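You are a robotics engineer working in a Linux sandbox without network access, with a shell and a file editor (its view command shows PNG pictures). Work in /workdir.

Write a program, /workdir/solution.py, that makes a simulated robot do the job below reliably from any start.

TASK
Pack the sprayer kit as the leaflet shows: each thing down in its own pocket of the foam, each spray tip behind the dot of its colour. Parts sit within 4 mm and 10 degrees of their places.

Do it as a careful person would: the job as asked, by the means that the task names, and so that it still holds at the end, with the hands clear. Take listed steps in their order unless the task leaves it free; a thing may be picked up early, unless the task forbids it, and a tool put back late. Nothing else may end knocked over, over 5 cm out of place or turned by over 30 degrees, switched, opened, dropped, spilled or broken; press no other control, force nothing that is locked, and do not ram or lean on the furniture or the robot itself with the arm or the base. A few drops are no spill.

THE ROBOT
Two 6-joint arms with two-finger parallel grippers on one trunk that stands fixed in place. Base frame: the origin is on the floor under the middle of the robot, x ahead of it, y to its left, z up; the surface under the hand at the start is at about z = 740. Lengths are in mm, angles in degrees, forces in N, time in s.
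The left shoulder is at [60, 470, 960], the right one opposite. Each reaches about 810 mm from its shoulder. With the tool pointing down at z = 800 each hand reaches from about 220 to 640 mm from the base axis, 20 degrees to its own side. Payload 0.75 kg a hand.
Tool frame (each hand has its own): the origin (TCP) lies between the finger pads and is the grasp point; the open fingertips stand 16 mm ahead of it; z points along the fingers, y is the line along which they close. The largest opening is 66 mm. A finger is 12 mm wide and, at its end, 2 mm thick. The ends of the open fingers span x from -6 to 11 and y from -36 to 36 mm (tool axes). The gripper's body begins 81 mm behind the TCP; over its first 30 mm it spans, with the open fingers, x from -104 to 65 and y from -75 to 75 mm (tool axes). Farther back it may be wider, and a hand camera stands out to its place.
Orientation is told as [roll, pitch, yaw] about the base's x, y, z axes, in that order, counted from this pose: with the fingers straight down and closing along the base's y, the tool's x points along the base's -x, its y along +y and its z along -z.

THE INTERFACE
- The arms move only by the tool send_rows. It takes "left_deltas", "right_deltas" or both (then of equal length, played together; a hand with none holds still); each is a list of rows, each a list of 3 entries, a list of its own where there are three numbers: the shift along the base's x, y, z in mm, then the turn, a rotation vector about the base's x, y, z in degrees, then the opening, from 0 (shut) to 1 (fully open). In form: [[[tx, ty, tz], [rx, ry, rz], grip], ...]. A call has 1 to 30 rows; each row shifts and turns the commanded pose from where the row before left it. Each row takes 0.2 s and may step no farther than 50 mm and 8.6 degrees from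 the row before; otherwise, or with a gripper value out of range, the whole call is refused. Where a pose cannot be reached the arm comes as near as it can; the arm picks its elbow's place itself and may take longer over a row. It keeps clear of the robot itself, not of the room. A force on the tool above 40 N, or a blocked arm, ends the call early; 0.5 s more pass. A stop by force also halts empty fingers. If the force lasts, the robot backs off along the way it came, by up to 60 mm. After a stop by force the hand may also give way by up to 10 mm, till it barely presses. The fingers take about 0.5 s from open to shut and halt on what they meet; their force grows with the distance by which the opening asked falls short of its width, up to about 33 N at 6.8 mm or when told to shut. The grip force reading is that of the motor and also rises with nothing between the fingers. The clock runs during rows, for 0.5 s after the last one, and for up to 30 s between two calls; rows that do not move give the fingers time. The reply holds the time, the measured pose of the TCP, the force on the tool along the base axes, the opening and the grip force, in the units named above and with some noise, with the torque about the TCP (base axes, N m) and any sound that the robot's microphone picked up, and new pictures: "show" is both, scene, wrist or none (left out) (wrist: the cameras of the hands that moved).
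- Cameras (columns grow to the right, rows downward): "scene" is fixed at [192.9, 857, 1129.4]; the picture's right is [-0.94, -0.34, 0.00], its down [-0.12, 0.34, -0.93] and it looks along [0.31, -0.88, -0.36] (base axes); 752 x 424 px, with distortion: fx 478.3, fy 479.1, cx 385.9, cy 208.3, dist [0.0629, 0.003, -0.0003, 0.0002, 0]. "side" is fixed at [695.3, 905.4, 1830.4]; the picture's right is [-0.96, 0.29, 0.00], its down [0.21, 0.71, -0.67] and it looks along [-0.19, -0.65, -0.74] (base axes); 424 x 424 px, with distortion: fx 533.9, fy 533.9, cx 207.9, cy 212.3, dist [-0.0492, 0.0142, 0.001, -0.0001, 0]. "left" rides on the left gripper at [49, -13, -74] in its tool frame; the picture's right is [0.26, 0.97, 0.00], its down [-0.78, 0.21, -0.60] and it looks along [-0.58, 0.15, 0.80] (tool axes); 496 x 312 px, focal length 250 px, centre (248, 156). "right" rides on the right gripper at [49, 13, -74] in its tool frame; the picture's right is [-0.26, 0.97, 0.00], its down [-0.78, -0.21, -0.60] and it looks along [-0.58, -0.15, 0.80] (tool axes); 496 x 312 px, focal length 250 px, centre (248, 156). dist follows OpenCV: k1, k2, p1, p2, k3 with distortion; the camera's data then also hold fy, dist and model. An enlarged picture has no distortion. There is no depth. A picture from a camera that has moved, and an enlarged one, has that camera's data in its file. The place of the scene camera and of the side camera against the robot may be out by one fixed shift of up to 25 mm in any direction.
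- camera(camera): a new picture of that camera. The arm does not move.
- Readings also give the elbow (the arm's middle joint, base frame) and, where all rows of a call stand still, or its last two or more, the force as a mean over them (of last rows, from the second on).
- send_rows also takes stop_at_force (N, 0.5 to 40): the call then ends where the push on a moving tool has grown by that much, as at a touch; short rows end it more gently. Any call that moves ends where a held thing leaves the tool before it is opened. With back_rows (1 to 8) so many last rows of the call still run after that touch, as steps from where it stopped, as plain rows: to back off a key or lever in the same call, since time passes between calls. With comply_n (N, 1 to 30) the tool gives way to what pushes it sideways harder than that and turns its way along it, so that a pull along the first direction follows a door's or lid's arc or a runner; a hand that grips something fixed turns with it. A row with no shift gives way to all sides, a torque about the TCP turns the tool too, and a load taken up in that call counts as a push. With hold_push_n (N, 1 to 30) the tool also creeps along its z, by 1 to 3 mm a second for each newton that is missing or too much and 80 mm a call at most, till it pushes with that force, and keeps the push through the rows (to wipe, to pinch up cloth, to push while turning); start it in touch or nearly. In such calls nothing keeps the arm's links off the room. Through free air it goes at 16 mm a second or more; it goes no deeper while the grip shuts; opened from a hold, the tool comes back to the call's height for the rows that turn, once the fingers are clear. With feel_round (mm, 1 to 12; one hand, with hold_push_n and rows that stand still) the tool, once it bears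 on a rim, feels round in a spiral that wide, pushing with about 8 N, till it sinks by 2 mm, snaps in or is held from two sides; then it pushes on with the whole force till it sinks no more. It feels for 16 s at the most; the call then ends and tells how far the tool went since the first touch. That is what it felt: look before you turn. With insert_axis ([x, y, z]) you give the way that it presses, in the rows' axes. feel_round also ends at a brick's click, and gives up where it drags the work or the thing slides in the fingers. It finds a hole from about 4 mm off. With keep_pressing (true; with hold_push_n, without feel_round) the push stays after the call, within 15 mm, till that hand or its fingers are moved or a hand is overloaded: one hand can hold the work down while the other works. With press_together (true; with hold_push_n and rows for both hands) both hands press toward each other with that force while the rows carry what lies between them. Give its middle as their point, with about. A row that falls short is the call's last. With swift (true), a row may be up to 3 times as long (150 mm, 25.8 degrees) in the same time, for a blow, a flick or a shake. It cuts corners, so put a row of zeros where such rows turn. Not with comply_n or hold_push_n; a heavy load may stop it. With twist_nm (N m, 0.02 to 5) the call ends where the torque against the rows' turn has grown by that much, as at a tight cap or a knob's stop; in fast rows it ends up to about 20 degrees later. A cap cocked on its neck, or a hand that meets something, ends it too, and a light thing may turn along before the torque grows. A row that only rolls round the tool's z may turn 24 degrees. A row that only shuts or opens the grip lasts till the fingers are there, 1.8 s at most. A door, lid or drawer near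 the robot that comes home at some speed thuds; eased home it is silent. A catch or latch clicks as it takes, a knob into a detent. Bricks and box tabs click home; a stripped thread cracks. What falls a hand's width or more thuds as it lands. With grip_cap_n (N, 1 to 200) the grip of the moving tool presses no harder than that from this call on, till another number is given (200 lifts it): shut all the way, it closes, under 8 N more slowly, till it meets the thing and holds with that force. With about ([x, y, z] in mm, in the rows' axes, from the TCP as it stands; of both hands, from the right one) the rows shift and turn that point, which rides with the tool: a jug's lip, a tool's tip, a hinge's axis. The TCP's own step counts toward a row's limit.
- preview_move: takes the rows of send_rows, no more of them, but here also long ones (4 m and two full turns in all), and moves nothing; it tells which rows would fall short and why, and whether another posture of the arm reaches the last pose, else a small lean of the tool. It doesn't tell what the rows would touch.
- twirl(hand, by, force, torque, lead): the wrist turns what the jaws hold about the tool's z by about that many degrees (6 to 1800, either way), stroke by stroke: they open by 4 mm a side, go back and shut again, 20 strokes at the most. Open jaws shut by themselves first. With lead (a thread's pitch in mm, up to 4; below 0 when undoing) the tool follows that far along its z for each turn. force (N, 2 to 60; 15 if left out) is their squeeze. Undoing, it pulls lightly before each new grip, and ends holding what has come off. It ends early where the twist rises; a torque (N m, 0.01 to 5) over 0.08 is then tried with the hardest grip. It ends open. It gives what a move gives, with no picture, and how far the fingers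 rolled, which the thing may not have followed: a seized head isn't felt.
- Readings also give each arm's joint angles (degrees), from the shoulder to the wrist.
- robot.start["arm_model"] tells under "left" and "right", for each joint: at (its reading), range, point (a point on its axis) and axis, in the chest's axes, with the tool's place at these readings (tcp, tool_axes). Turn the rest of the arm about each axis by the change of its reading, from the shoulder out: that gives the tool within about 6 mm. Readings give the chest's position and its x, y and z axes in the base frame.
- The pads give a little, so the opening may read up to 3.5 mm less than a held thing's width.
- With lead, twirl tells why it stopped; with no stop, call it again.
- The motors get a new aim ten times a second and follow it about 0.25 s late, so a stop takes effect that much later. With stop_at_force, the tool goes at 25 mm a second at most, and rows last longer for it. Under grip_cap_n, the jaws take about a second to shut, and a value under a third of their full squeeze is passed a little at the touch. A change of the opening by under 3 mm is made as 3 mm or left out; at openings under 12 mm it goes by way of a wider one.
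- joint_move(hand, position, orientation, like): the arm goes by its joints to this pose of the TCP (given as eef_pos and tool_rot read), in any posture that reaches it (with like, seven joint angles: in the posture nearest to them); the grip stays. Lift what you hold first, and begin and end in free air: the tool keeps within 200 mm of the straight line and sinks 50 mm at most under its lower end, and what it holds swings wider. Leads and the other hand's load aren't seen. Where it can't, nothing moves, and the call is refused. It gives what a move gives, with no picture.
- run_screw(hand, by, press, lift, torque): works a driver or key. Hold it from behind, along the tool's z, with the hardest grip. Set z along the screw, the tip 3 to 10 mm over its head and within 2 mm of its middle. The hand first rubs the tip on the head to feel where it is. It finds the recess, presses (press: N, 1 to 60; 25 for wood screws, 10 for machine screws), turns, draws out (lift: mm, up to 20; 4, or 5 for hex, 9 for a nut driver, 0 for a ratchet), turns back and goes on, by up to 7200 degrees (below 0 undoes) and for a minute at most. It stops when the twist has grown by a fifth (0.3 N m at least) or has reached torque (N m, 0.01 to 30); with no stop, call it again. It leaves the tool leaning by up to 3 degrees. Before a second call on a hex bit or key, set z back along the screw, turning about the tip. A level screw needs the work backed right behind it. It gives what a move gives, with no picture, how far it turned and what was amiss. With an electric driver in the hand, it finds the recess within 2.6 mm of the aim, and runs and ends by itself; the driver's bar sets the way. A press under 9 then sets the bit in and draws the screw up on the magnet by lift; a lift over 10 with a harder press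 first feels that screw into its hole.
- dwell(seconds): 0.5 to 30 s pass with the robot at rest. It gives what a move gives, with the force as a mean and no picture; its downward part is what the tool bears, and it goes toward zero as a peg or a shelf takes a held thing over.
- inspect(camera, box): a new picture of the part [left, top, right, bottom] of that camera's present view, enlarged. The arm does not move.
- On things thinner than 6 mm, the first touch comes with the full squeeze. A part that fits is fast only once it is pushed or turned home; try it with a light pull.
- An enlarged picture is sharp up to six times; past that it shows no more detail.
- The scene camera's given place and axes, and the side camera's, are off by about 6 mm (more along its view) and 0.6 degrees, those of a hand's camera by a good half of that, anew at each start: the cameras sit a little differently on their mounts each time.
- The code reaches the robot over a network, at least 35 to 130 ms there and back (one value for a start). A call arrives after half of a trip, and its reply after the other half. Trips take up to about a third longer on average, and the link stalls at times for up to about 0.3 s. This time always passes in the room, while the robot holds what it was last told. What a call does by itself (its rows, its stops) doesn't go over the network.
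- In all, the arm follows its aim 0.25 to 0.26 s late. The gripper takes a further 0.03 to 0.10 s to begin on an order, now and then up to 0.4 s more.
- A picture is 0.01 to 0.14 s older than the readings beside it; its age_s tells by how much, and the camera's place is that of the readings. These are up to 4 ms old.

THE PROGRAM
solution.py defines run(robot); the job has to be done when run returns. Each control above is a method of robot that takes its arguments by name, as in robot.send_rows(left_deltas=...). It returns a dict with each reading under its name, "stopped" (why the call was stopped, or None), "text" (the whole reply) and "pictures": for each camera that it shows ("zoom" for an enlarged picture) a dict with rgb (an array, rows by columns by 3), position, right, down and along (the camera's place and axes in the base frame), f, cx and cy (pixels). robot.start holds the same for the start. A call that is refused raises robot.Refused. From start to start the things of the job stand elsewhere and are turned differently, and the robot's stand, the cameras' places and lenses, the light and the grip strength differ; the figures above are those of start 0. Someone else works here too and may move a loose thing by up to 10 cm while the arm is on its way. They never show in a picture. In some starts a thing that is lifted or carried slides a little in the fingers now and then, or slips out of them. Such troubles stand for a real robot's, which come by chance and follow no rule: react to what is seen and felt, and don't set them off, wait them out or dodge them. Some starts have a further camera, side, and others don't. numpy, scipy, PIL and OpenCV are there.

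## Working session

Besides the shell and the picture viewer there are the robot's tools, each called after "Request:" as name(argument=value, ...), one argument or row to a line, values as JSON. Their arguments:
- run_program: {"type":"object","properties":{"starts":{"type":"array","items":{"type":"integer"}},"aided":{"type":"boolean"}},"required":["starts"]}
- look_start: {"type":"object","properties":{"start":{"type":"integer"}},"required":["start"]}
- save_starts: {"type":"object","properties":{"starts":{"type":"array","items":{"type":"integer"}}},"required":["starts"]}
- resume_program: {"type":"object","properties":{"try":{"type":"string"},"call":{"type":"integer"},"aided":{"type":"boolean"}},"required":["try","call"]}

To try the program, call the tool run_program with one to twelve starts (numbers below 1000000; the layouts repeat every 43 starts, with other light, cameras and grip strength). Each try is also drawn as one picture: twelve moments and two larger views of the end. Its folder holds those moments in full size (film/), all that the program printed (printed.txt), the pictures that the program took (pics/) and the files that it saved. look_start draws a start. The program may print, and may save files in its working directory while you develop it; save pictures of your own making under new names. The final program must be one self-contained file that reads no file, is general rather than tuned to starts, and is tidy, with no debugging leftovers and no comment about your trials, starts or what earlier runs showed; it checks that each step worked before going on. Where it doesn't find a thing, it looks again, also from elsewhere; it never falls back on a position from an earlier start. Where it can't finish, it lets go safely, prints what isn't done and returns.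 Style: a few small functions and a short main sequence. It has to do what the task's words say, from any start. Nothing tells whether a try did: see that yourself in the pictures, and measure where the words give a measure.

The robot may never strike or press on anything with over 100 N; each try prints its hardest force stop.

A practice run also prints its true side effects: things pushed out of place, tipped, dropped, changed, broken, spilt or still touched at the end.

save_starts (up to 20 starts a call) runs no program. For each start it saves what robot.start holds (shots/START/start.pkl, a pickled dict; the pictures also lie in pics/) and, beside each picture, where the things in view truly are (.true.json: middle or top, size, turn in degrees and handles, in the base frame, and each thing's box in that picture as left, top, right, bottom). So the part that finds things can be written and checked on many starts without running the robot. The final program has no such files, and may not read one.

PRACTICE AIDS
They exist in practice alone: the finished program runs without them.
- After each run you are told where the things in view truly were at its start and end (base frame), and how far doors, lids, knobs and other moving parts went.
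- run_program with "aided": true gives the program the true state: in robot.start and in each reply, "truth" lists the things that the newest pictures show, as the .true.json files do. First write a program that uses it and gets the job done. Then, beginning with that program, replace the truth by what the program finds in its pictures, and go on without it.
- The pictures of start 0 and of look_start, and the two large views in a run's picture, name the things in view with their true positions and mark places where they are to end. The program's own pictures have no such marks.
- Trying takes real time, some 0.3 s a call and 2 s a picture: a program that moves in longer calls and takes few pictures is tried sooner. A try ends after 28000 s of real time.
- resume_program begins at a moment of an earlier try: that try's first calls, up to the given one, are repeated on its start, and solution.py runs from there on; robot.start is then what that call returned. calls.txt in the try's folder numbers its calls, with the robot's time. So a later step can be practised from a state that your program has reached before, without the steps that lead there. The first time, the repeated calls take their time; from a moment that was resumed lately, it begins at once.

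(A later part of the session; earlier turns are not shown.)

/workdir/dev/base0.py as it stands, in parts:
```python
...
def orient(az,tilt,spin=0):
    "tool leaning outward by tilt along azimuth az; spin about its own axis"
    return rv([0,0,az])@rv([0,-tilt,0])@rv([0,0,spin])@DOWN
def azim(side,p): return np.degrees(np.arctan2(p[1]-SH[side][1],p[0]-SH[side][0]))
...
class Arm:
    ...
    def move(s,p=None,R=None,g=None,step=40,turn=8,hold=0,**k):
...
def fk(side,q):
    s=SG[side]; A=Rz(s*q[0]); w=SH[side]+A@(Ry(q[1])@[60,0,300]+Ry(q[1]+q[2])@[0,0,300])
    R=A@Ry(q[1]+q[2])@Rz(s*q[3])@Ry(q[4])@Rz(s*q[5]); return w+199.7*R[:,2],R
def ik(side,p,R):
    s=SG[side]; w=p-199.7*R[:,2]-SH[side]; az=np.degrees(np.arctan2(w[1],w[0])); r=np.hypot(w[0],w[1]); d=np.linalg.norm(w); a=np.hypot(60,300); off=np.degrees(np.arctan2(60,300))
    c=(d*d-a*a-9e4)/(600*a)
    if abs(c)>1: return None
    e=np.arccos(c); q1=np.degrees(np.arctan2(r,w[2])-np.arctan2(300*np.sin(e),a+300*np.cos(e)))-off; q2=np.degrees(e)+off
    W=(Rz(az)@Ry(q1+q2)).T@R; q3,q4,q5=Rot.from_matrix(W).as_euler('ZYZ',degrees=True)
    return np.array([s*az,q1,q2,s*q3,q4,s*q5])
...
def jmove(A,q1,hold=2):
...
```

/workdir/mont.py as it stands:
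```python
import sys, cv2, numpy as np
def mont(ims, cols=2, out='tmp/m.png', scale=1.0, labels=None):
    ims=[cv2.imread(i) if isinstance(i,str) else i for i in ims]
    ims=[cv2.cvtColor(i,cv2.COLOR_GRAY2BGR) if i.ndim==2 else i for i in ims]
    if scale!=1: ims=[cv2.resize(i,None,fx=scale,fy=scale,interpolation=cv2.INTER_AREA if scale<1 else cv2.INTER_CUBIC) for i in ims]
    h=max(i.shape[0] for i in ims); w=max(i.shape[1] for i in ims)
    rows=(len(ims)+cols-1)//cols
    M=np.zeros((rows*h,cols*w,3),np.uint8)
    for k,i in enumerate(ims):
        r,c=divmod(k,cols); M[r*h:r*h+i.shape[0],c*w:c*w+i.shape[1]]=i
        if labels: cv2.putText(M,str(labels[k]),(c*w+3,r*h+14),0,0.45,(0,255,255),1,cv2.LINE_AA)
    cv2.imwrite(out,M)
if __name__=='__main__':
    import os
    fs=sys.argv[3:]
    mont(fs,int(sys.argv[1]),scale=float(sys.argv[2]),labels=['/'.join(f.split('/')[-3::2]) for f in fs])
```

Request:
run_program(
  starts=[0],
  aided=true,
)

```text
start 0: the program ran to its end; ended at 122 s after 128 calls; force stops 0; side effects: none; picture: runs/008_start0/film.png
truly, at the start (base frame, mm): kit box middle [547.0, -60.0, 772.0], turned -93.0 degrees; cordless sprayer middle [619.0, 277.0, 764.0], turned -92.0 degrees; refill bottle middle [559.0, 225.0, 762.0], turned -91.0 degrees; refill bottle middle [437.0, 178.0, 762.0], turned -94.0 degrees; cleaning brush middle [414.0, 431.0, 748.0], turned -43.0 degrees; spare battery middle [616.0, -283.0, 749.0], turned -21.0 degrees; banded cable hank middle [427.0, 291.0, 749.0], turned 113.0 degrees; small funnel middle [686.0, -536.0, 762.0], turned 39.0 degrees; dosing cup middle [581.0, -620.0, 761.0], turned 8.0 degrees; charging adaptor middle [602.0, -446.0, 761.0], turned 17.0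 degrees; spray tip middle [515.0, -412.0, 755.0], turned -61.0 degrees; spray tip middle [510.0, -362.0, 755.0], turned -106.0 degrees; spray tip middle [547.0, -291.0, 755.0], turned 32.0 degrees; spare filter middle [354.0, -545.0, 756.0], turned 91.0 degrees; spare filter middle [613.0, -373.0, 756.0], turned -116.0 degrees; kitting board middle [428.0, -410.0, 746.0], turned -90.0 degrees
truly, at the end (base frame, mm): kit box middle [547.0, -60.0, 772.0], turned -93.0 degrees; cordless sprayer middle [619.0, 277.0, 764.0], turned -92.0 degrees; refill bottle middle [559.0, 225.0, 762.0], turned -91.0 degrees; refill bottle middle [437.0, 178.0, 762.0], turned -94.0 degrees; cleaning brush middle [414.0, 431.0, 748.0], turned -43.0 degrees; banded cable hank middle [427.0, 291.0, 749.0], turned 113.0 degrees; small funnel middle [686.0, -536.0, 762.0], turned 39.0 degrees; dosing cup middle [581.0, -620.0, 761.0], turned 8.0 degrees; charging adaptor middle [602.0, -446.0, 761.0], turned 17.0 degrees; spray tip middle [515.0, -412.0, 755.0], turned -61.0 degrees; spray tip middle [510.0, -362.0, 755.0], turned -106.0 degrees; spray tip middle [547.0, -291.0, 755.0], turned 32.0 degrees; spare filter middle [354.0, -545.0, 756.0], turned 91.0 degrees; spare filter middle [613.0, -373.0, 756.0], turned -116.0 degrees; kitting board middle [428.0, -410.0, 746.0], turned -90.0 degrees; leaflet middle [884.0, -7.0, 873.0], turned -93.0 degrees
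```

```bash
cd /workdir; python - <<'EOF'
import sys; sys.path.insert(0,'dev')
from u import *
np.set_printoptions(precision=1,linewidth=250)
o=pickle.load(open(glob.glob('runs/008*/jit.pkl')[0],'rb'))
a=np.radians(40.3); Rr=np.array([[np.cos(a),np.sin(a),0],[-np.sin(a),np.cos(a),0],[0,0,1]])
for k,v in o.items():
    d=(v[:,:3]-[520,-80,870])@Rr.T
    print(k); 
    for n,x in (('rad',d[:,0]),('tan',d[:,1]),('z',d[:,2]),('q3',v[:,9]),('q4',v[:,10])): print('  ',n,' '.join('%.1f'%a for a in x))
EOF
```

```text
zero
   rad -4.0 -3.9 -4.0 -4.0 -4.0 -3.9 -3.9 -3.9 -3.8 -3.8 -3.8 -3.8
   tan 1.4 1.4 1.6 1.5 1.5 1.5 1.4 1.4 1.0 1.0 1.0 1.0
   z 1.5 1.4 1.3 1.2 1.1 1.0 0.9 0.8 0.9 0.8 0.7 0.6
   q3 2.6 2.6 2.6 2.6 2.6 2.6 2.6 2.6 2.6 2.6 2.6 2.6
   q4 28.3 28.3 28.3 28.3 28.2 28.2 28.2 28.2 28.2 28.2 28.2 28.2
tiny
   rad -3.8 -3.8 -3.7 -3.7 -3.8 -3.8 -3.8 -3.9 -4.0 -4.0 -4.0 -4.0
   tan 0.9 0.9 1.0 1.0 1.0 1.0 1.0 1.0 0.9 0.9 0.9 0.9
   z 0.5 0.4 0.2 0.1 0.0 -0.2 -0.3 -0.6 -0.7 -0.8 -0.9 -1.0
   q3 2.6 2.6 2.6 2.6 2.6 2.6 2.6 2.6 2.6 2.6 2.6 2.6
   q4 28.2 28.2 28.2 28.2 28.2 28.2 28.1 28.1 28.1 28.1 28.1 28.1
tiny+hold
   rad -4.2 -4.3 -4.3 -4.1 -4.1 -4.1 -4.1 -4.0 -4.1 -4.1 -4.1 -4.2
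   tan 0.9 0.9 0.9 0.9 0.9 0.9 0.9 0.7 0.7 0.7 0.7 0.9
   z -1.2 -1.4 -1.6 -1.8 -2.0 -2.1 -2.3 -2.3 -2.5 -2.6 -2.8 -3.0
   q3 2.6 2.6 2.6 2.6 2.6 2.6 2.6 2.7 2.7 2.7 2.7 2.7
   q4 28.1 28.1 28.1 28.1 28.1 28.1 28.1 28.1 28.1 28.1 28.1 28.1
back and forth
   rad -4.2 -4.1 -4.0 -4.0 -4.0 -3.9 -3.8 -3.8 -3.7 -3.7 -3.6 -3.5
   tan 0.9 0.9 0.8 0.7 0.7 0.7 0.6 0.2 0.1 0.1 0.1 -0.0
   z -3.0 -3.0 -3.1 -3.1 -3.1 -3.0 -3.0 -2.9 -2.9 -2.9 -2.9 -2.9
   q3 2.7 2.7 2.7 2.7 2.7 2.7 2.7 2.7 2.7 2.7 2.7 2.7
   q4 28.1 28.1 28.1 28.1 28.1 28.1 28.1 28.1 28.1 28.1 28.1 28.1
up 1
   rad -3.5 -3.7 -3.8 -3.8 -4.1 -4.3 -4.2 -4.5 -4.4 -4.4 -4.3 -4.5 -4.7 -5.0 -5.5 -5.9 -6.5 -6.3 -6.6 -6.6
   tan -0.0 -0.0 -0.0 -0.1 -0.1 -0.0 0.0 -0.0 -0.5 -0.5 -0.6 -0.5 -0.3 -0.2 -0.5 -0.5 -0.4 -0.3 -0.3 -0.2
   z -2.9 -3.1 -3.1 -3.1 -3.2 -3.0 -2.8 -2.9 -2.8 -2.7 -2.6 -2.6 -2.5 -2.5 -2.9 -2.9 -2.6 -2.2 -2.2 -2.2
   q3 2.7 2.7 2.7 2.7 2.7 2.7 2.7 2.7 2.4 2.4 2.4 2.4 2.3 2.3 2.3 2.3 2.3 2.2 2.2 2.2
   q4 28.1 28.2 28.3 28.3 28.5 28.8 28.8 28.9 28.9 28.9 28.9 29.0 29.1 29.2 29.5 29.7 29.9 29.9 30.1 30.2
down 1
   rad -6.4 -6.4 -6.3 -6.1 -5.5 -5.5 -5.2 -5.0 -4.5 -4.4 -4.2 -3.7 -3.7 -3.7 -3.4 -3.2 -2.9 -3.1 -3.1 -2.9 -2.9 -2.7 -2.4 -2.2 -2.8 -2.8 -2.2 -2.4 -2.4 -2.2
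   tan -0.2 -0.5 -0.4 -0.4 -0.3 -0.3 -0.4 -0.6 -0.5 -0.6 -0.1 -0.2 -0.2 -0.2 -0.5 -0.5 -0.6 -0.6 -0.5 -0.6 -0.6 -0.5 -0.6 -0.5 -0.5 -0.5 -0.3 -0.5 -0.5 -0.5
   z -1.9 -1.4 -1.2 -0.9 -0.4 -0.4 0.0 0.1 0.4 0.5 0.9 1.1 0.7 0.6 0.6 0.7 0.8 0.1 -0.2 -0.2 -0.3 -0.3 -0.6 -0.7 -1.5 -2.0 -3.1 -4.3 -4.6 -5.9
   q3 2.2 2.2 2.2 2.2 2.2 2.2 2.2 2.2 2.2 2.2 2.2 2.2 2.2 2.2 2.2 2.2 2.3 2.3 2.3 2.3 2.3 2.3 2.3 2.3 2.3 2.3 2.3 2.4 2.4 2.4
   q4 30.2 30.2 30.2 30.2 30.0 29.9 29.8 29.7 29.5 29.4 29.3 29.1 28.8 28.7 28.6 28.5 28.3 28.1 28.1 28.0 28.0 27.9 27.6 27.4 27.2 27.1 26.9 26.8 26.7 26.6
side .3
   rad -2.2 -2.3 -2.6 -2.7 -3.0 -3.1 -3.1 -3.2 -3.3 -3.2 -3.2 -3.3 -3.2 -3.3 -3.3 -3.4 -3.7 -3.8 -3.8 -3.9
   tan -0.6 -0.5 -0.3 -0.2 0.5 0.5 0.5 1.2 1.4 2.2 2.2 2.3 2.4 2.3 3.2 3.3 4.1 4.2 5.1 5.1
   z -6.9 -7.3 -7.8 -8.1 -8.3 -8.6 -8.8 -8.9 -9.7 -9.5 -9.6 -9.8 -9.9 -10.4 -10.6 -10.8 -11.1 -11.2 -11.1 -11.3
   q3 2.4 2.4 2.4 2.4 2.3 2.3 2.3 2.2 2.2 2.1 2.1 2.1 2.1 2.1 1.9 1.9 1.8 1.8 1.7 1.7
   q4 26.5 26.5 26.4 26.4 26.4 26.4 26.4 26.4 26.4 26.4 26.3 26.3 26.3 26.3 26.3 26.3 26.3 26.3 26.3 26.3
big
   rad -2.0 -1.6 -2.2 -2.3 -2.9 -4.4 -2.1 -1.7
   tan 5.1 5.0 5.0 5.0 5.2 5.2 5.2 5.5
   z -6.0 -4.9 -5.4 -6.1 -6.7 -8.6 -4.4 -5.2
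   q3 1.6 1.6 1.6 1.6 1.6 1.5 1.5 1.5
   q4 26.6 26.7 26.8 26.8 26.5 26.2 26.7 26.7
```

```bash
cd /workdir; cat > dev/e5.py <<'EOF'
def run(robot):
    A=Arm(robot,'right'); s='right'; out={}
    p=np.array([450,-200,870.]); q0=ik(s,p,orient(azim(s,p),10)); jmove(A,q0); A.move(hold=10)
    for j,st in ((5,.1),(3,.1),(4,.1),(0,.04),(2,.1),(1,.15)):
        o=[]
        for i in range(30):
            q0[j]+=st; A.move(*fk(s,q0)); o.append(np.delete(A.q,2)-q0)
        out[j]=np.array(o)
    r=robot.preview_move(right_deltas=[[[0,0,1],[0,0,0],1]]); print(r)
    r=robot.preview_move(right_deltas=[[[40,0,0],[0,0,0],1]]*8); print(r['text'])
    pickle.dump(out,open('jit.pkl','wb'))
EOF
cat dev/base0.py dev/e5.py > solution.py
```

```text
(no output)
```

Request:
run_program(
  starts=[0],
  aided=true,
)

```text
start 0: the program ran to its end; ended at 150 s after 184 calls; force stops 0; side effects: none; picture: runs/009_start0/film.png
truly, at the start (base frame, mm): kit box middle [547.0, -60.0, 772.0], turned -93.0 degrees; cordless sprayer middle [619.0, 277.0, 764.0], turned -92.0 degrees; refill bottle middle [559.0, 225.0, 762.0], turned -91.0 degrees; refill bottle middle [437.0, 178.0, 762.0], turned -94.0 degrees; cleaning brush middle [414.0, 431.0, 748.0], turned -43.0 degrees; spare battery middle [616.0, -283.0, 749.0], turned -21.0 degrees; banded cable hank middle [427.0, 291.0, 749.0], turned 113.0 degrees; small funnel middle [686.0, -536.0, 762.0], turned 39.0 degrees; dosing cup middle [581.0, -620.0, 761.0], turned 8.0 degrees; charging adaptor middle [602.0, -446.0, 761.0], turned 17.0 degrees; spray tip middle [515.0, -412.0, 755.0], turned -61.0 degrees; spray tip middle [510.0, -362.0, 755.0], turned -106.0 degrees; spray tip middle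 [547.0, -291.0, 755.0], turned 32.0 degrees; spare filter middle [354.0, -545.0, 756.0], turned 91.0 degrees; spare filter middle [613.0, -373.0, 756.0], turned -116.0 degrees; kitting board middle [428.0, -410.0, 746.0], turned -90.0 degrees
truly, at the end (base frame, mm): kit box middle [547.0, -60.0, 772.0], turned -93.0 degrees; cordless sprayer middle [619.0, 277.0, 764.0], turned -92.0 degrees; refill bottle middle [559.0, 225.0, 762.0], turned -91.0 degrees; refill bottle middle [437.0, 178.0, 762.0], turned -94.0 degrees; cleaning brush middle [414.0, 431.0, 748.0], turned -43.0 degrees; spare battery middle [616.0, -283.0, 749.0], turned -21.0 degrees; banded cable hank middle [427.0, 291.0, 749.0], turned 113.0 degrees; small funnel middle [686.0, -536.0, 762.0], turned 39.0 degrees; dosing cup middle [581.0, -620.0, 761.0], turned 8.0 degrees; charging adaptor middle [602.0, -446.0, 761.0], turned 17.0 degrees; spray tip middle [515.0, -412.0, 755.0], turned -61.0 degrees; spray tip middle [510.0, -362.0, 755.0], turned -106.0 degrees; spray tip middle [547.0, -291.0, 755.0], turned 32.0 degrees; spare filter middle [354.0, -545.0, 756.0], turned 91.0 degrees; spare filter middle [613.0, -373.0, 756.0], turned -116.0 degrees; kitting board middle [428.0, -410.0, 746.0], turned -90.0 degrees
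h': '', 'truth': [{'name': 'kit box', 'centre': [547.0, -60.0, 772.0], 'size': [358.0, 268.0, 64.0], 'yaw': -93.0, 'tilt': 0, 'foot_top_z': [740.0, 804.0]}, {'name': 'cordless sprayer', 'centre': [619.0, 277.0, 764.0], 'size': [222.0, 185.0, 54.0], 'yaw': -92.0, 'tilt': 3, 'foot_top_z': [733.0, 796.0]}, {'name': 'refill bottle', 'centre': [559.0, 225.0, 762.0], 'size': [44.0, 98.0, 44.0], 'yaw': -91.0, 'tilt': 0, 'foot_top_z': [740.0, 784.0]}, {'name': 'refill bottle', 'centre': [437.0, 178.0, 762.0], 'size': [44.0, 98.0, 44.0], 'yaw': -94.0, 'tilt': 0, 'foot_top_z': [740.0, 784.0]}, {'name': 'cleaning brush', 'centre': [414.0, 431.0, 748.0], 'size': [90.0, 12.0, 16.0], 'yaw': -43.0, 'tilt': 0, 'foot_top_z': [740.0, 756.0]}, {'name': 'spare battery', 'centre': [616.0, -283.0, 749.0], 'size': [65.0, 18.0, 18.0], 'yaw': -21.0, 'tilt': 0, 'foot_top_z': [740.0, 758.0]}, {'name': 'banded cable hank', 'centre': [427.0, 291.0, 749.0], 'size': [68.0, 24.0, 18.0], 'yaw': 113.0, 'tilt': 0, 'foot_top_z': [740.0, 758.0]}, {'name': 'small funnel', 'centre': [686.0, -536.0, 762.0], 'size': [50.0, 50.0, 44.0], 'yaw': 39.0, 'tilt': 0, 'foot_top_z': [740.0, 784.0]}, {'name': 'dosing cup', 'centre': [581.0, -620.0, 761.0], 'size': [37.0, 37.0, 42.0], 'yaw': 8.0, 'tilt': 0, 'foot_top_z': [740.0, 782.0]}, {'name': 'charging adaptor', 'centre': [602.0, -446.0, 761.0], 'size': [26.0, 40.0, 42.0], 'yaw': 17.0, 'tilt': 0, 'foot_top_z': [740.0, 782.0]}, {'name': 'spray tip', 'centre': [515.0, -412.0, 755.0], 'size': [18.0, 18.0, 31.0], 'yaw': -61.0, 'tilt': 0, 'foot_top_z': [740.0, 771.0]}, {'name': 'spray tip', 'centre': [510.0, -362.0, 755.0], 'size': [18.0, 18.0, 31.0], 'yaw': -106.0, 'tilt': 0, 'foot_top_z': [740.0, 771.0]}, {'name': 'spray tip', 'centre': [547.0, -291.0, 755.0], 'size': [18.0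, 18.0, 31.0], 'yaw': 32.0, 'tilt': 0, 'foot_top_z': [740.0, 771.0]}, {'name': 'spare filter', 'centre': [354.0, -545.0, 756.0], 'size': [18.0, 18.0, 32.0], 'yaw': 91.0, 'tilt': 0, 'foot_top_z': [740.0, 772.0]}, {'name': 'spare filter', 'centre': [613.0, -373.0, 756.0], 'size': [18.0, 18.0, 32.0], 'yaw': -116.0, 'tilt': 0, 'foot_top_z': [740.0, 772.0]}, {'name': 'kitting board', 'centre': [428.0, -410.0, 746.0], 'size': [220.0, 105.0, 13.0], 'yaw': -90.0, 'tilt': 0, 'foot_top_z': [740.0, 753.0]}], 'pictures': {}}
right hand would fall short: row 5, 6, 7, 8 (row 5: joint 2 at its end (1 is at the shoulder); short by 5.0 mm and 0.0 degrees; no clear posture reaches the last pose from here)
```

```bash
cd /workdir; python - <<'EOF'
import sys; sys.path.insert(0,'dev')
from u import *
o=pickle.load(open(glob.glob('runs/009*/jit.pkl')[0],'rb'))
for k,v in o.items():
    print('moving',k); 
    for j in range(6):
        if j==k or j>2: print('  E',j,' '.join('%.1f'%a for a in v[:,j]))
EOF
```

```text
moving 5
  E 3 0.8 0.8 1.2 1.2 1.2 1.0 1.0 1.0 1.0 1.0 1.2 1.2 1.2 1.2 1.0 1.0 1.1 1.2 1.2 1.2 1.2 1.0 1.0 1.1 1.2 1.2 1.2 1.2 1.0 1.0
  E 4 0.5 0.5 0.4 0.4 0.4 0.4 0.4 0.4 0.4 0.4 0.4 0.4 0.4 0.3 0.4 0.4 0.4 0.4 0.4 0.4 0.4 0.4 0.4 0.4 0.4 0.4 0.4 0.4 0.6 0.6
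  E 5 -0.5 -0.6 -1.2 -1.3 -1.4 -1.0 -1.1 -1.1 -1.2 -1.3 -1.3 -1.4 -1.5 -1.6 -1.2 -1.3 -1.3 -1.4 -1.5 -1.6 -1.7 -1.4 -1.4 -1.2 -1.3 -1.4 -1.5 -1.6 -1.1 -1.2
moving 3
  E 3 0.9 0.8 0.9 0.8 0.7 0.6 0.6 0.7 0.7 0.7 0.6 0.7 0.7 0.6 0.5 0.6 0.5 0.4 0.9 0.9 0.8 0.7 0.7 0.7 0.6 0.5 0.5 0.4 0.9 0.9
  E 4 0.6 0.3 0.4 0.4 0.4 0.4 0.4 0.5 0.3 0.3 0.3 0.5 0.5 0.5 0.5 0.5 0.5 0.5 0.4 0.4 0.4 0.4 0.4 0.4 0.3 0.3 0.3 0.3 0.3 0.3
  E 5 -1.2 -0.9 -0.9 -0.9 -0.9 -0.9 -0.9 -0.9 -0.9 -0.9 -0.9 -0.9 -0.9 -0.9 -0.6 -0.6 -0.6 -0.6 -0.9 -1.0 -1.0 -1.0 -0.7 -0.7 -0.7 -0.7 -0.7 -0.7 -0.9 -1.0
moving 4
  E 3 0.9 0.9 0.6 0.8 0.8 0.8 0.8 0.8 0.9 0.7 0.7 0.7 0.7 0.7 0.7 0.9 0.9 0.9 0.9 0.9 0.9 0.8 0.8 0.8 0.8 1.0 1.0 1.0 1.0 0.8
  E 4 -0.0 -0.1 -0.2 0.1 0.1 -0.0 -0.1 -0.2 -0.3 0.1 -0.0 -0.1 -0.2 -0.3 -0.4 -0.2 -0.2 -0.3 -0.4 -0.5 -0.5 -0.4 -0.5 -0.6 -0.7 -0.2 -0.2 -0.3 -0.4 -0.1
  E 5 -1.0 -1.0 -0.4 -0.4 -0.5 -0.5 -0.5 -0.5 -0.6 -0.5 -0.5 -0.5 -0.5 -0.5 -0.5 -0.6 -0.6 -0.6 -0.6 -0.7 -0.7 -0.6 -0.6 -0.6 -0.6 -0.7 -0.7 -0.7 -0.7 -0.5
moving 0
  E 0 -0.3 -0.4 -0.4 -0.5 -0.5 -0.3 -0.4 -0.4 -0.5 -0.4 -0.4 -0.4 -0.4 -0.5 -0.4 -0.4 -0.4 -0.3 -0.4 -0.4 -0.2 -0.3 -0.3 -0.4 -0.3 -0.3 -0.3 -0.3 -0.3 -0.3
  E 3 0.8 0.8 0.7 0.7 0.7 0.7 0.7 0.7 0.7 0.7 0.7 0.7 0.7 0.7 0.8 0.8 0.8 0.8 0.8 0.8 0.8 0.8 0.9 0.9 0.9 0.9 0.9 0.9 0.9 0.9
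  E 4 -0.1 -0.1 -0.1 -0.0 -0.0 -0.0 -0.0 -0.0 -0.1 -0.1 -0.1 -0.1 -0.1 -0.1 -0.1 -0.1 -0.1 -0.1 -0.2 -0.2 -0.2 -0.2 0.1 0.1 0.1 0.1 -0.1 -0.2 -0.2 -0.2
  E 5 -0.5 -0.5 -0.5 -0.5 -0.5 -0.3 -0.3 -0.6 -0.6 -0.6 -0.6 -0.6 -0.6 -0.6 -0.6 -0.6 -0.5 -0.4 -0.4 -0.4 -0.3 -0.3 -0.6 -0.6 -0.6 -0.6 -0.5 -0.5 -0.4 -0.4
moving 2
  E 2 0.9 0.8 0.8 0.9 0.9 0.8 0.9 0.8 1.1 1.0 0.9 0.8 1.1 1.0 0.9 0.9 0.9 1.0 0.9 1.2 1.1 1.0 1.1 1.1 1.0 0.9 0.8 1.0 0.9 1.0
  E 3 0.9 0.9 0.9 0.9 0.7 0.6 0.6 0.7 0.7 0.8 0.8 0.8 0.8 0.9 0.9 0.6 0.6 0.6 0.7 0.7 0.8 0.8 0.9 0.9 0.6 0.6 0.6 0.6 0.7 0.7
  E 4 -0.2 -0.2 -0.2 -0.2 -0.2 -0.2 -0.2 -0.2 -0.3 -0.3 -0.3 -0.3 -0.4 -0.3 -0.3 -0.3 -0.3 -0.4 -0.4 -0.4 -0.4 -0.4 -0.4 -0.4 -0.3 -0.3 -0.3 -0.3 -0.3 -0.4
  E 5 -0.4 -0.4 -0.4 -0.4 -0.2 -0.2 -0.2 -0.2 -0.2 -0.2 -0.2 -0.2 -0.3 -0.3 -0.4 -0.3 -0.3 -0.3 -0.3 -0.4 -0.4 -0.5 -0.5 -0.6 -0.6 -0.5 -0.5 -0.5 -0.5 -0.6
moving 1
  E 1 -0.5 -0.7 -0.8 -1.0 -1.1 -1.3 -1.1 -1.3 -1.3 -1.2 -1.3 -1.2 -1.1 -1.3 -1.3 -1.3 -1.3 -1.4 -1.2 -1.3 -1.2 -1.3 -1.4 -1.3 -1.4 -1.4 -1.4 -1.4 -1.4 -1.4
  E 3 0.8 0.7 0.7 0.7 0.7 0.7 0.7 0.7 0.7 0.6 0.6 0.6 0.6 0.6 0.6 0.6 0.6 0.6 0.6 0.6 0.6 0.6 0.6 0.6 0.6 0.6 0.6 0.6 0.6 0.6
  E 4 -0.4 -0.0 -0.0 -0.0 -0.3 -0.5 -0.3 -0.3 -0.3 -0.4 -0.4 -0.3 -0.3 -0.3 -0.5 -0.5 -0.5 -0.5 -0.5 -0.5 -0.7 -0.7 -0.7 -0.7 -0.7 -0.6 -0.6 -0.6 -0.6 -0.6
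  E 5 -0.7 -0.8 -0.8 -0.8 -0.7 -0.7 -0.3 -0.3 -0.3 -0.3 -0.3 -0.3 -0.3 -0.3 -0.3 -0.3 -0.3 -0.3 -0.3 -0.3 -0.3 -0.3 -0.3 -0.3 -0.3 -0.3 -0.3 -0.3 -0.3 -0.3
```

```bash
cd /workdir && ls -la . dev tmp runs | head -120 && cat dev/base0.py
```

```text
.:
total 44
drwxr-xr-x  8 agent agent 4096 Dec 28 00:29 .
drwxr-xr-x 22 root  root  4096 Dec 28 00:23 ..
drwxr-xr-x  2 agent agent 4096 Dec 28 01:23 dev
-rw-r--r--  1 agent agent  900 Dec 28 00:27 mont.py
drwxr-xr-x  2 agent agent 4096 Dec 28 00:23 pics
drwxr-xr-x 12 agent agent 4096 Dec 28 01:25 runs
drwxr-xr-x 22 agent agent 4096 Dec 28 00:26 shots
-rw-r--r--  1 agent agent 4558 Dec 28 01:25 solution.py
drwxr-xr-x  3 agent agent 4096 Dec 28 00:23 start0
drwxr-xr-x  2 agent agent 4096 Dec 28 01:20 tmp

dev:
total 40
drwxr-xr-x 2 agent agent 4096 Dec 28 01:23 .
drwxr-xr-x 8 agent agent 4096 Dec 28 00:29 ..
-rw-r--r-- 1 agent agent 4005 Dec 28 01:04 base0.py
-rw-r--r-- 1 agent agent 4091 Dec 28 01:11 boxfit.py
-rw-r--r-- 1 agent agent 1397 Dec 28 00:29 e1.py
-rw-r--r-- 1 agent agent 1486 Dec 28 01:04 e2.py
-rw-r--r-- 1 agent agent 2100 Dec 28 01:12 e3.py
-rw-r--r-- 1 agent agent  798 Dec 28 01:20 e4.py
-rw-r--r-- 1 agent agent  553 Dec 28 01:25 e5.py
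-rw-r--r-- 1 agent agent 2376 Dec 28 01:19 u.py

runs:
total 48
drwxr-xr-x 12 agent agent 4096 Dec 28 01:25 .
drwxr-xr-x  8 agent agent 4096 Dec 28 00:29 ..
drwxr-xr-x  3 agent agent 4096 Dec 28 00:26 002_start1
drwxr-xr-x  4 agent agent 4096 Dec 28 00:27 003_start0
drwxr-xr-x  4 agent agent 4096 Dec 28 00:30 004_start2
drwxr-xr-x  4 agent agent 4096 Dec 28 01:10 005_start1
drwxr-xr-x  4 agent agent 4096 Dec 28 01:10 005_start2
drwxr-xr-x  4 agent agent 4096 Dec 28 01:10 005_start5
drwxr-xr-x  4 agent agent 4096 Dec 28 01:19 006_start3
drwxr-xr-x  4 agent agent 4096 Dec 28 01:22 007_start0
drwxr-xr-x  4 agent agent 4096 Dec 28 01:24 008_start0
drwxr-xr-x  4 agent agent 4096 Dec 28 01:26 009_start0

tmp:
total 11684
drwxr-xr-x 2 agent agent    4096 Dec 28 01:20 .
drwxr-xr-x 8 agent agent    4096 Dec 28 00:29 ..
-rw-r--r-- 1 agent agent 2684445 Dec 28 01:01 a.png
-rw-r--r-- 1 agent agent    1050 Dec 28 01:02 b1.py
-rw-r--r-- 1 agent agent     611 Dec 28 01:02 b2.py
-rw-r--r-- 1 agent agent    5425 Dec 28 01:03 b3.py
-rw-r--r-- 1 agent agent    2639 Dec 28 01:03 box.pkl
-rw-r--r-- 1 agent agent    1464 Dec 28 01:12 c1.py
-rw-r--r-- 1 agent agent  289059 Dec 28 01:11 cal_005_start1.pkl
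-rw-r--r-- 1 agent agent  288874 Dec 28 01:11 cal_005_start2.pkl
-rw-r--r-- 1 agent agent  288931 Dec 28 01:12 cal_005_start5.pkl
-rw-r--r-- 1 agent agent    5470 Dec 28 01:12 dq_005_start1_left.pkl
-rw-r--r-- 1 agent agent    4318 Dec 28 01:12 dq_005_start1_right.pkl
-rw-r--r-- 1 agent agent    5086 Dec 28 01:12 dq_005_start2_left.pkl
-rw-r--r-- 1 agent agent    5470 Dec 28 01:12 dq_005_start2_right.pkl
-rw-r--r-- 1 agent agent    4510 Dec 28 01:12 dq_005_start5_left.pkl
-rw-r--r-- 1 agent agent    5470 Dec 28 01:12 dq_005_start5_right.pkl
-rw-r--r-- 1 agent agent    1316 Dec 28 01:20 f1.py
-rw-r--r-- 1 agent agent     693 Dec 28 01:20 f2.py
-rw-r--r-- 1 agent agent 3936194 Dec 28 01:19 left.png
-rw-r--r-- 1 agent agent 1343321 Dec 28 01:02 m.png
-rw-r--r-- 1 agent agent 3034075 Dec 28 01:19 right.png
import numpy as np, pickle, time, cv2
from scipy.spatial.transform import Rotation as Rot
DOWN=np.diag([-1.,1.,-1.])
def rv(v): return Rot.from_rotvec(np.radians(np.asarray(v,float))).as_matrix()
def rvec(R): return np.degrees(Rot.from_matrix(R).as_rotvec())
def rpy(r): return Rot.from_euler('xyz',r,degrees=True).as_matrix()@DOWN
SH={'left':np.array([60,470,960.]),'right':np.array([60,-470,960.])}
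def orient(az,tilt,spin=0):
    "tool leaning outward by tilt along azimuth az; spin about its own axis"
    return rv([0,0,az])@rv([0,-tilt,0])@rv([0,0,spin])@DOWN
def azim(side,p): return np.degrees(np.arctan2(p[1]-SH[side][1],p[0]-SH[side][0]))
class Log:
    def __init__(s,robot): s.r=robot; s.L=[('start',{},robot.start)]; s.start=robot.start; s.Refused=robot.Refused
    def __getattr__(s,n):
        def f(**k):
            r=getattr(s.r,n)(**k); s.L.append((n,k,r)); return r
        return f
    def note(s,tag,x): s.L.append(('note',tag,x))
    def save(s): pickle.dump(s.L,open('log.pkl','wb'))
class Arm:
    def __init__(s,robot,side):
        s.robot=robot; s.side=side; s.read(robot.start); s.cp,s.cR=s.p.copy(),s.R.copy(); s.g=1.
    def read(s,r):
        s.r=r; s.p=np.array(r[s.side+'_eef_pos']); s.R=rpy(r[s.side+'_tool_rot']); s.q=np.array(r[s.side+'_joint angles']); s.w=r[s.side+'_width']; s.f=np.array(r[s.side+'_ft_force'])
    def move(s,p=None,R=None,g=None,step=40,turn=8,hold=0,**k):
        p=s.cp if p is None else np.array(p,float); R=s.cR if R is None else R
        if g is not None: s.g=g
        d=p-s.cp; w=rvec(R@s.cR.T)
        n=int(max(1,np.ceil(np.linalg.norm(d)/step),np.ceil(np.linalg.norm(w)/turn)))
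        rows=[[(d/n).tolist(),(w/n).tolist(),s.g]]*n+[[[0,0,0],[0,0,0],s.g]]*hold
        for i in range(0,len(rows),30):
            r=s.robot.send_rows(**{s.side+'_deltas':rows[i:i+30]},**k); s.read(r)
            if r['stopped']: print('STOPPED',r['stopped']); break
        s.cp,s.cR=p,R
        return r
    def err(s): return np.round(s.p-s.cp,1),np.round(rvec(s.R@s.cR.T),1)
SG={'left':-1,'right':1}
def Rz(a): return rv([0,0,a])
def Ry(a): return rv([0,a,0])
def fk(side,q):
    s=SG[side]; A=Rz(s*q[0]); w=SH[side]+A@(Ry(q[1])@[60,0,300]+Ry(q[1]+q[2])@[0,0,300])
    R=A@Ry(q[1]+q[2])@Rz(s*q[3])@Ry(q[4])@Rz(s*q[5]); return w+199.7*R[:,2],R
def ik(side,p,R):
    s=SG[side]; w=p-199.7*R[:,2]-SH[side]; az=np.degrees(np.arctan2(w[1],w[0])); r=np.hypot(w[0],w[1]); d=np.linalg.norm(w); a=np.hypot(60,300); off=np.degrees(np.arctan2(60,300))
    c=(d*d-a*a-9e4)/(600*a)
    if abs(c)>1: return None
    e=np.arccos(c); q1=np.degrees(np.arctan2(r,w[2])-np.arctan2(300*np.sin(e),a+300*np.cos(e)))-off; q2=np.degrees(e)+off
    W=(Rz(az)@Ry(q1+q2)).T@R; q3,q4,q5=Rot.from_matrix(W).as_euler('ZYZ',degrees=True)
    return np.array([s*az,q1,q2,s*q3,q4,s*q5])
def okq(q): return q is not None and abs(q[0])<120 and -60<q[1]<66 and 25<q[2]<165 and abs(q[3])<80 and 10<q[4]<120 and abs(q[5])<168
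def jmove(A,q1,hold=2):
    q0=ik(A.side,A.cp,A.cR); n=int(max(abs(q1-q0)*[1.6,1.6,1.6,1.5,1.5,1.5])/7)+2; rows=[]
    for t in np.linspace(0,1,n+1)[1:]:
        p,R=fk(A.side,q0+(q1-q0)*t); rows.append([(p-A.cp).tolist(),rvec(R@A.cR.T).tolist(),A.g]); A.cp,A.cR=p,R
    sc=max(max(np.linalg.norm(r[0])/49,np.linalg.norm(r[1])/8.5) for r in rows)
    if sc>1: rows=[[(np.array(r[0])/2).tolist(),(np.array(r[1])/2).tolist(),r[2]] for r in rows for _ in(0,1)]
    rows+=[[[0,0,0],[0,0,0],A.g]]*hold
    for i in range(0,len(rows),30):
        r=A.robot.send_rows(**{A.side+'_deltas':rows[i:i+30]}); A.read(r)
        if r['stopped']: print('STOPPED',r['stopped'])
def zoomat(robot,side,pic,P,half):
    d=np.array(P)-pic['position']; u=pic['cx']+pic['f']*(d@pic['right'])/(d@pic['along']); v=pic['cy']+pic['f']*(d@pic['down'])/(d@pic['along'])
    h,w=pic['rgb'].shape[:2]; s=max(half*pic['f']/(d@pic['along']),h/12)
    b=[int(np.clip(u-s,0,w-20)),int(np.clip(v-s,0,h-20)),int(np.clip(u+s,20,w)),int(np.clip(v+s,20,h))]
    return robot.inspect(camera=side,box=b)
```

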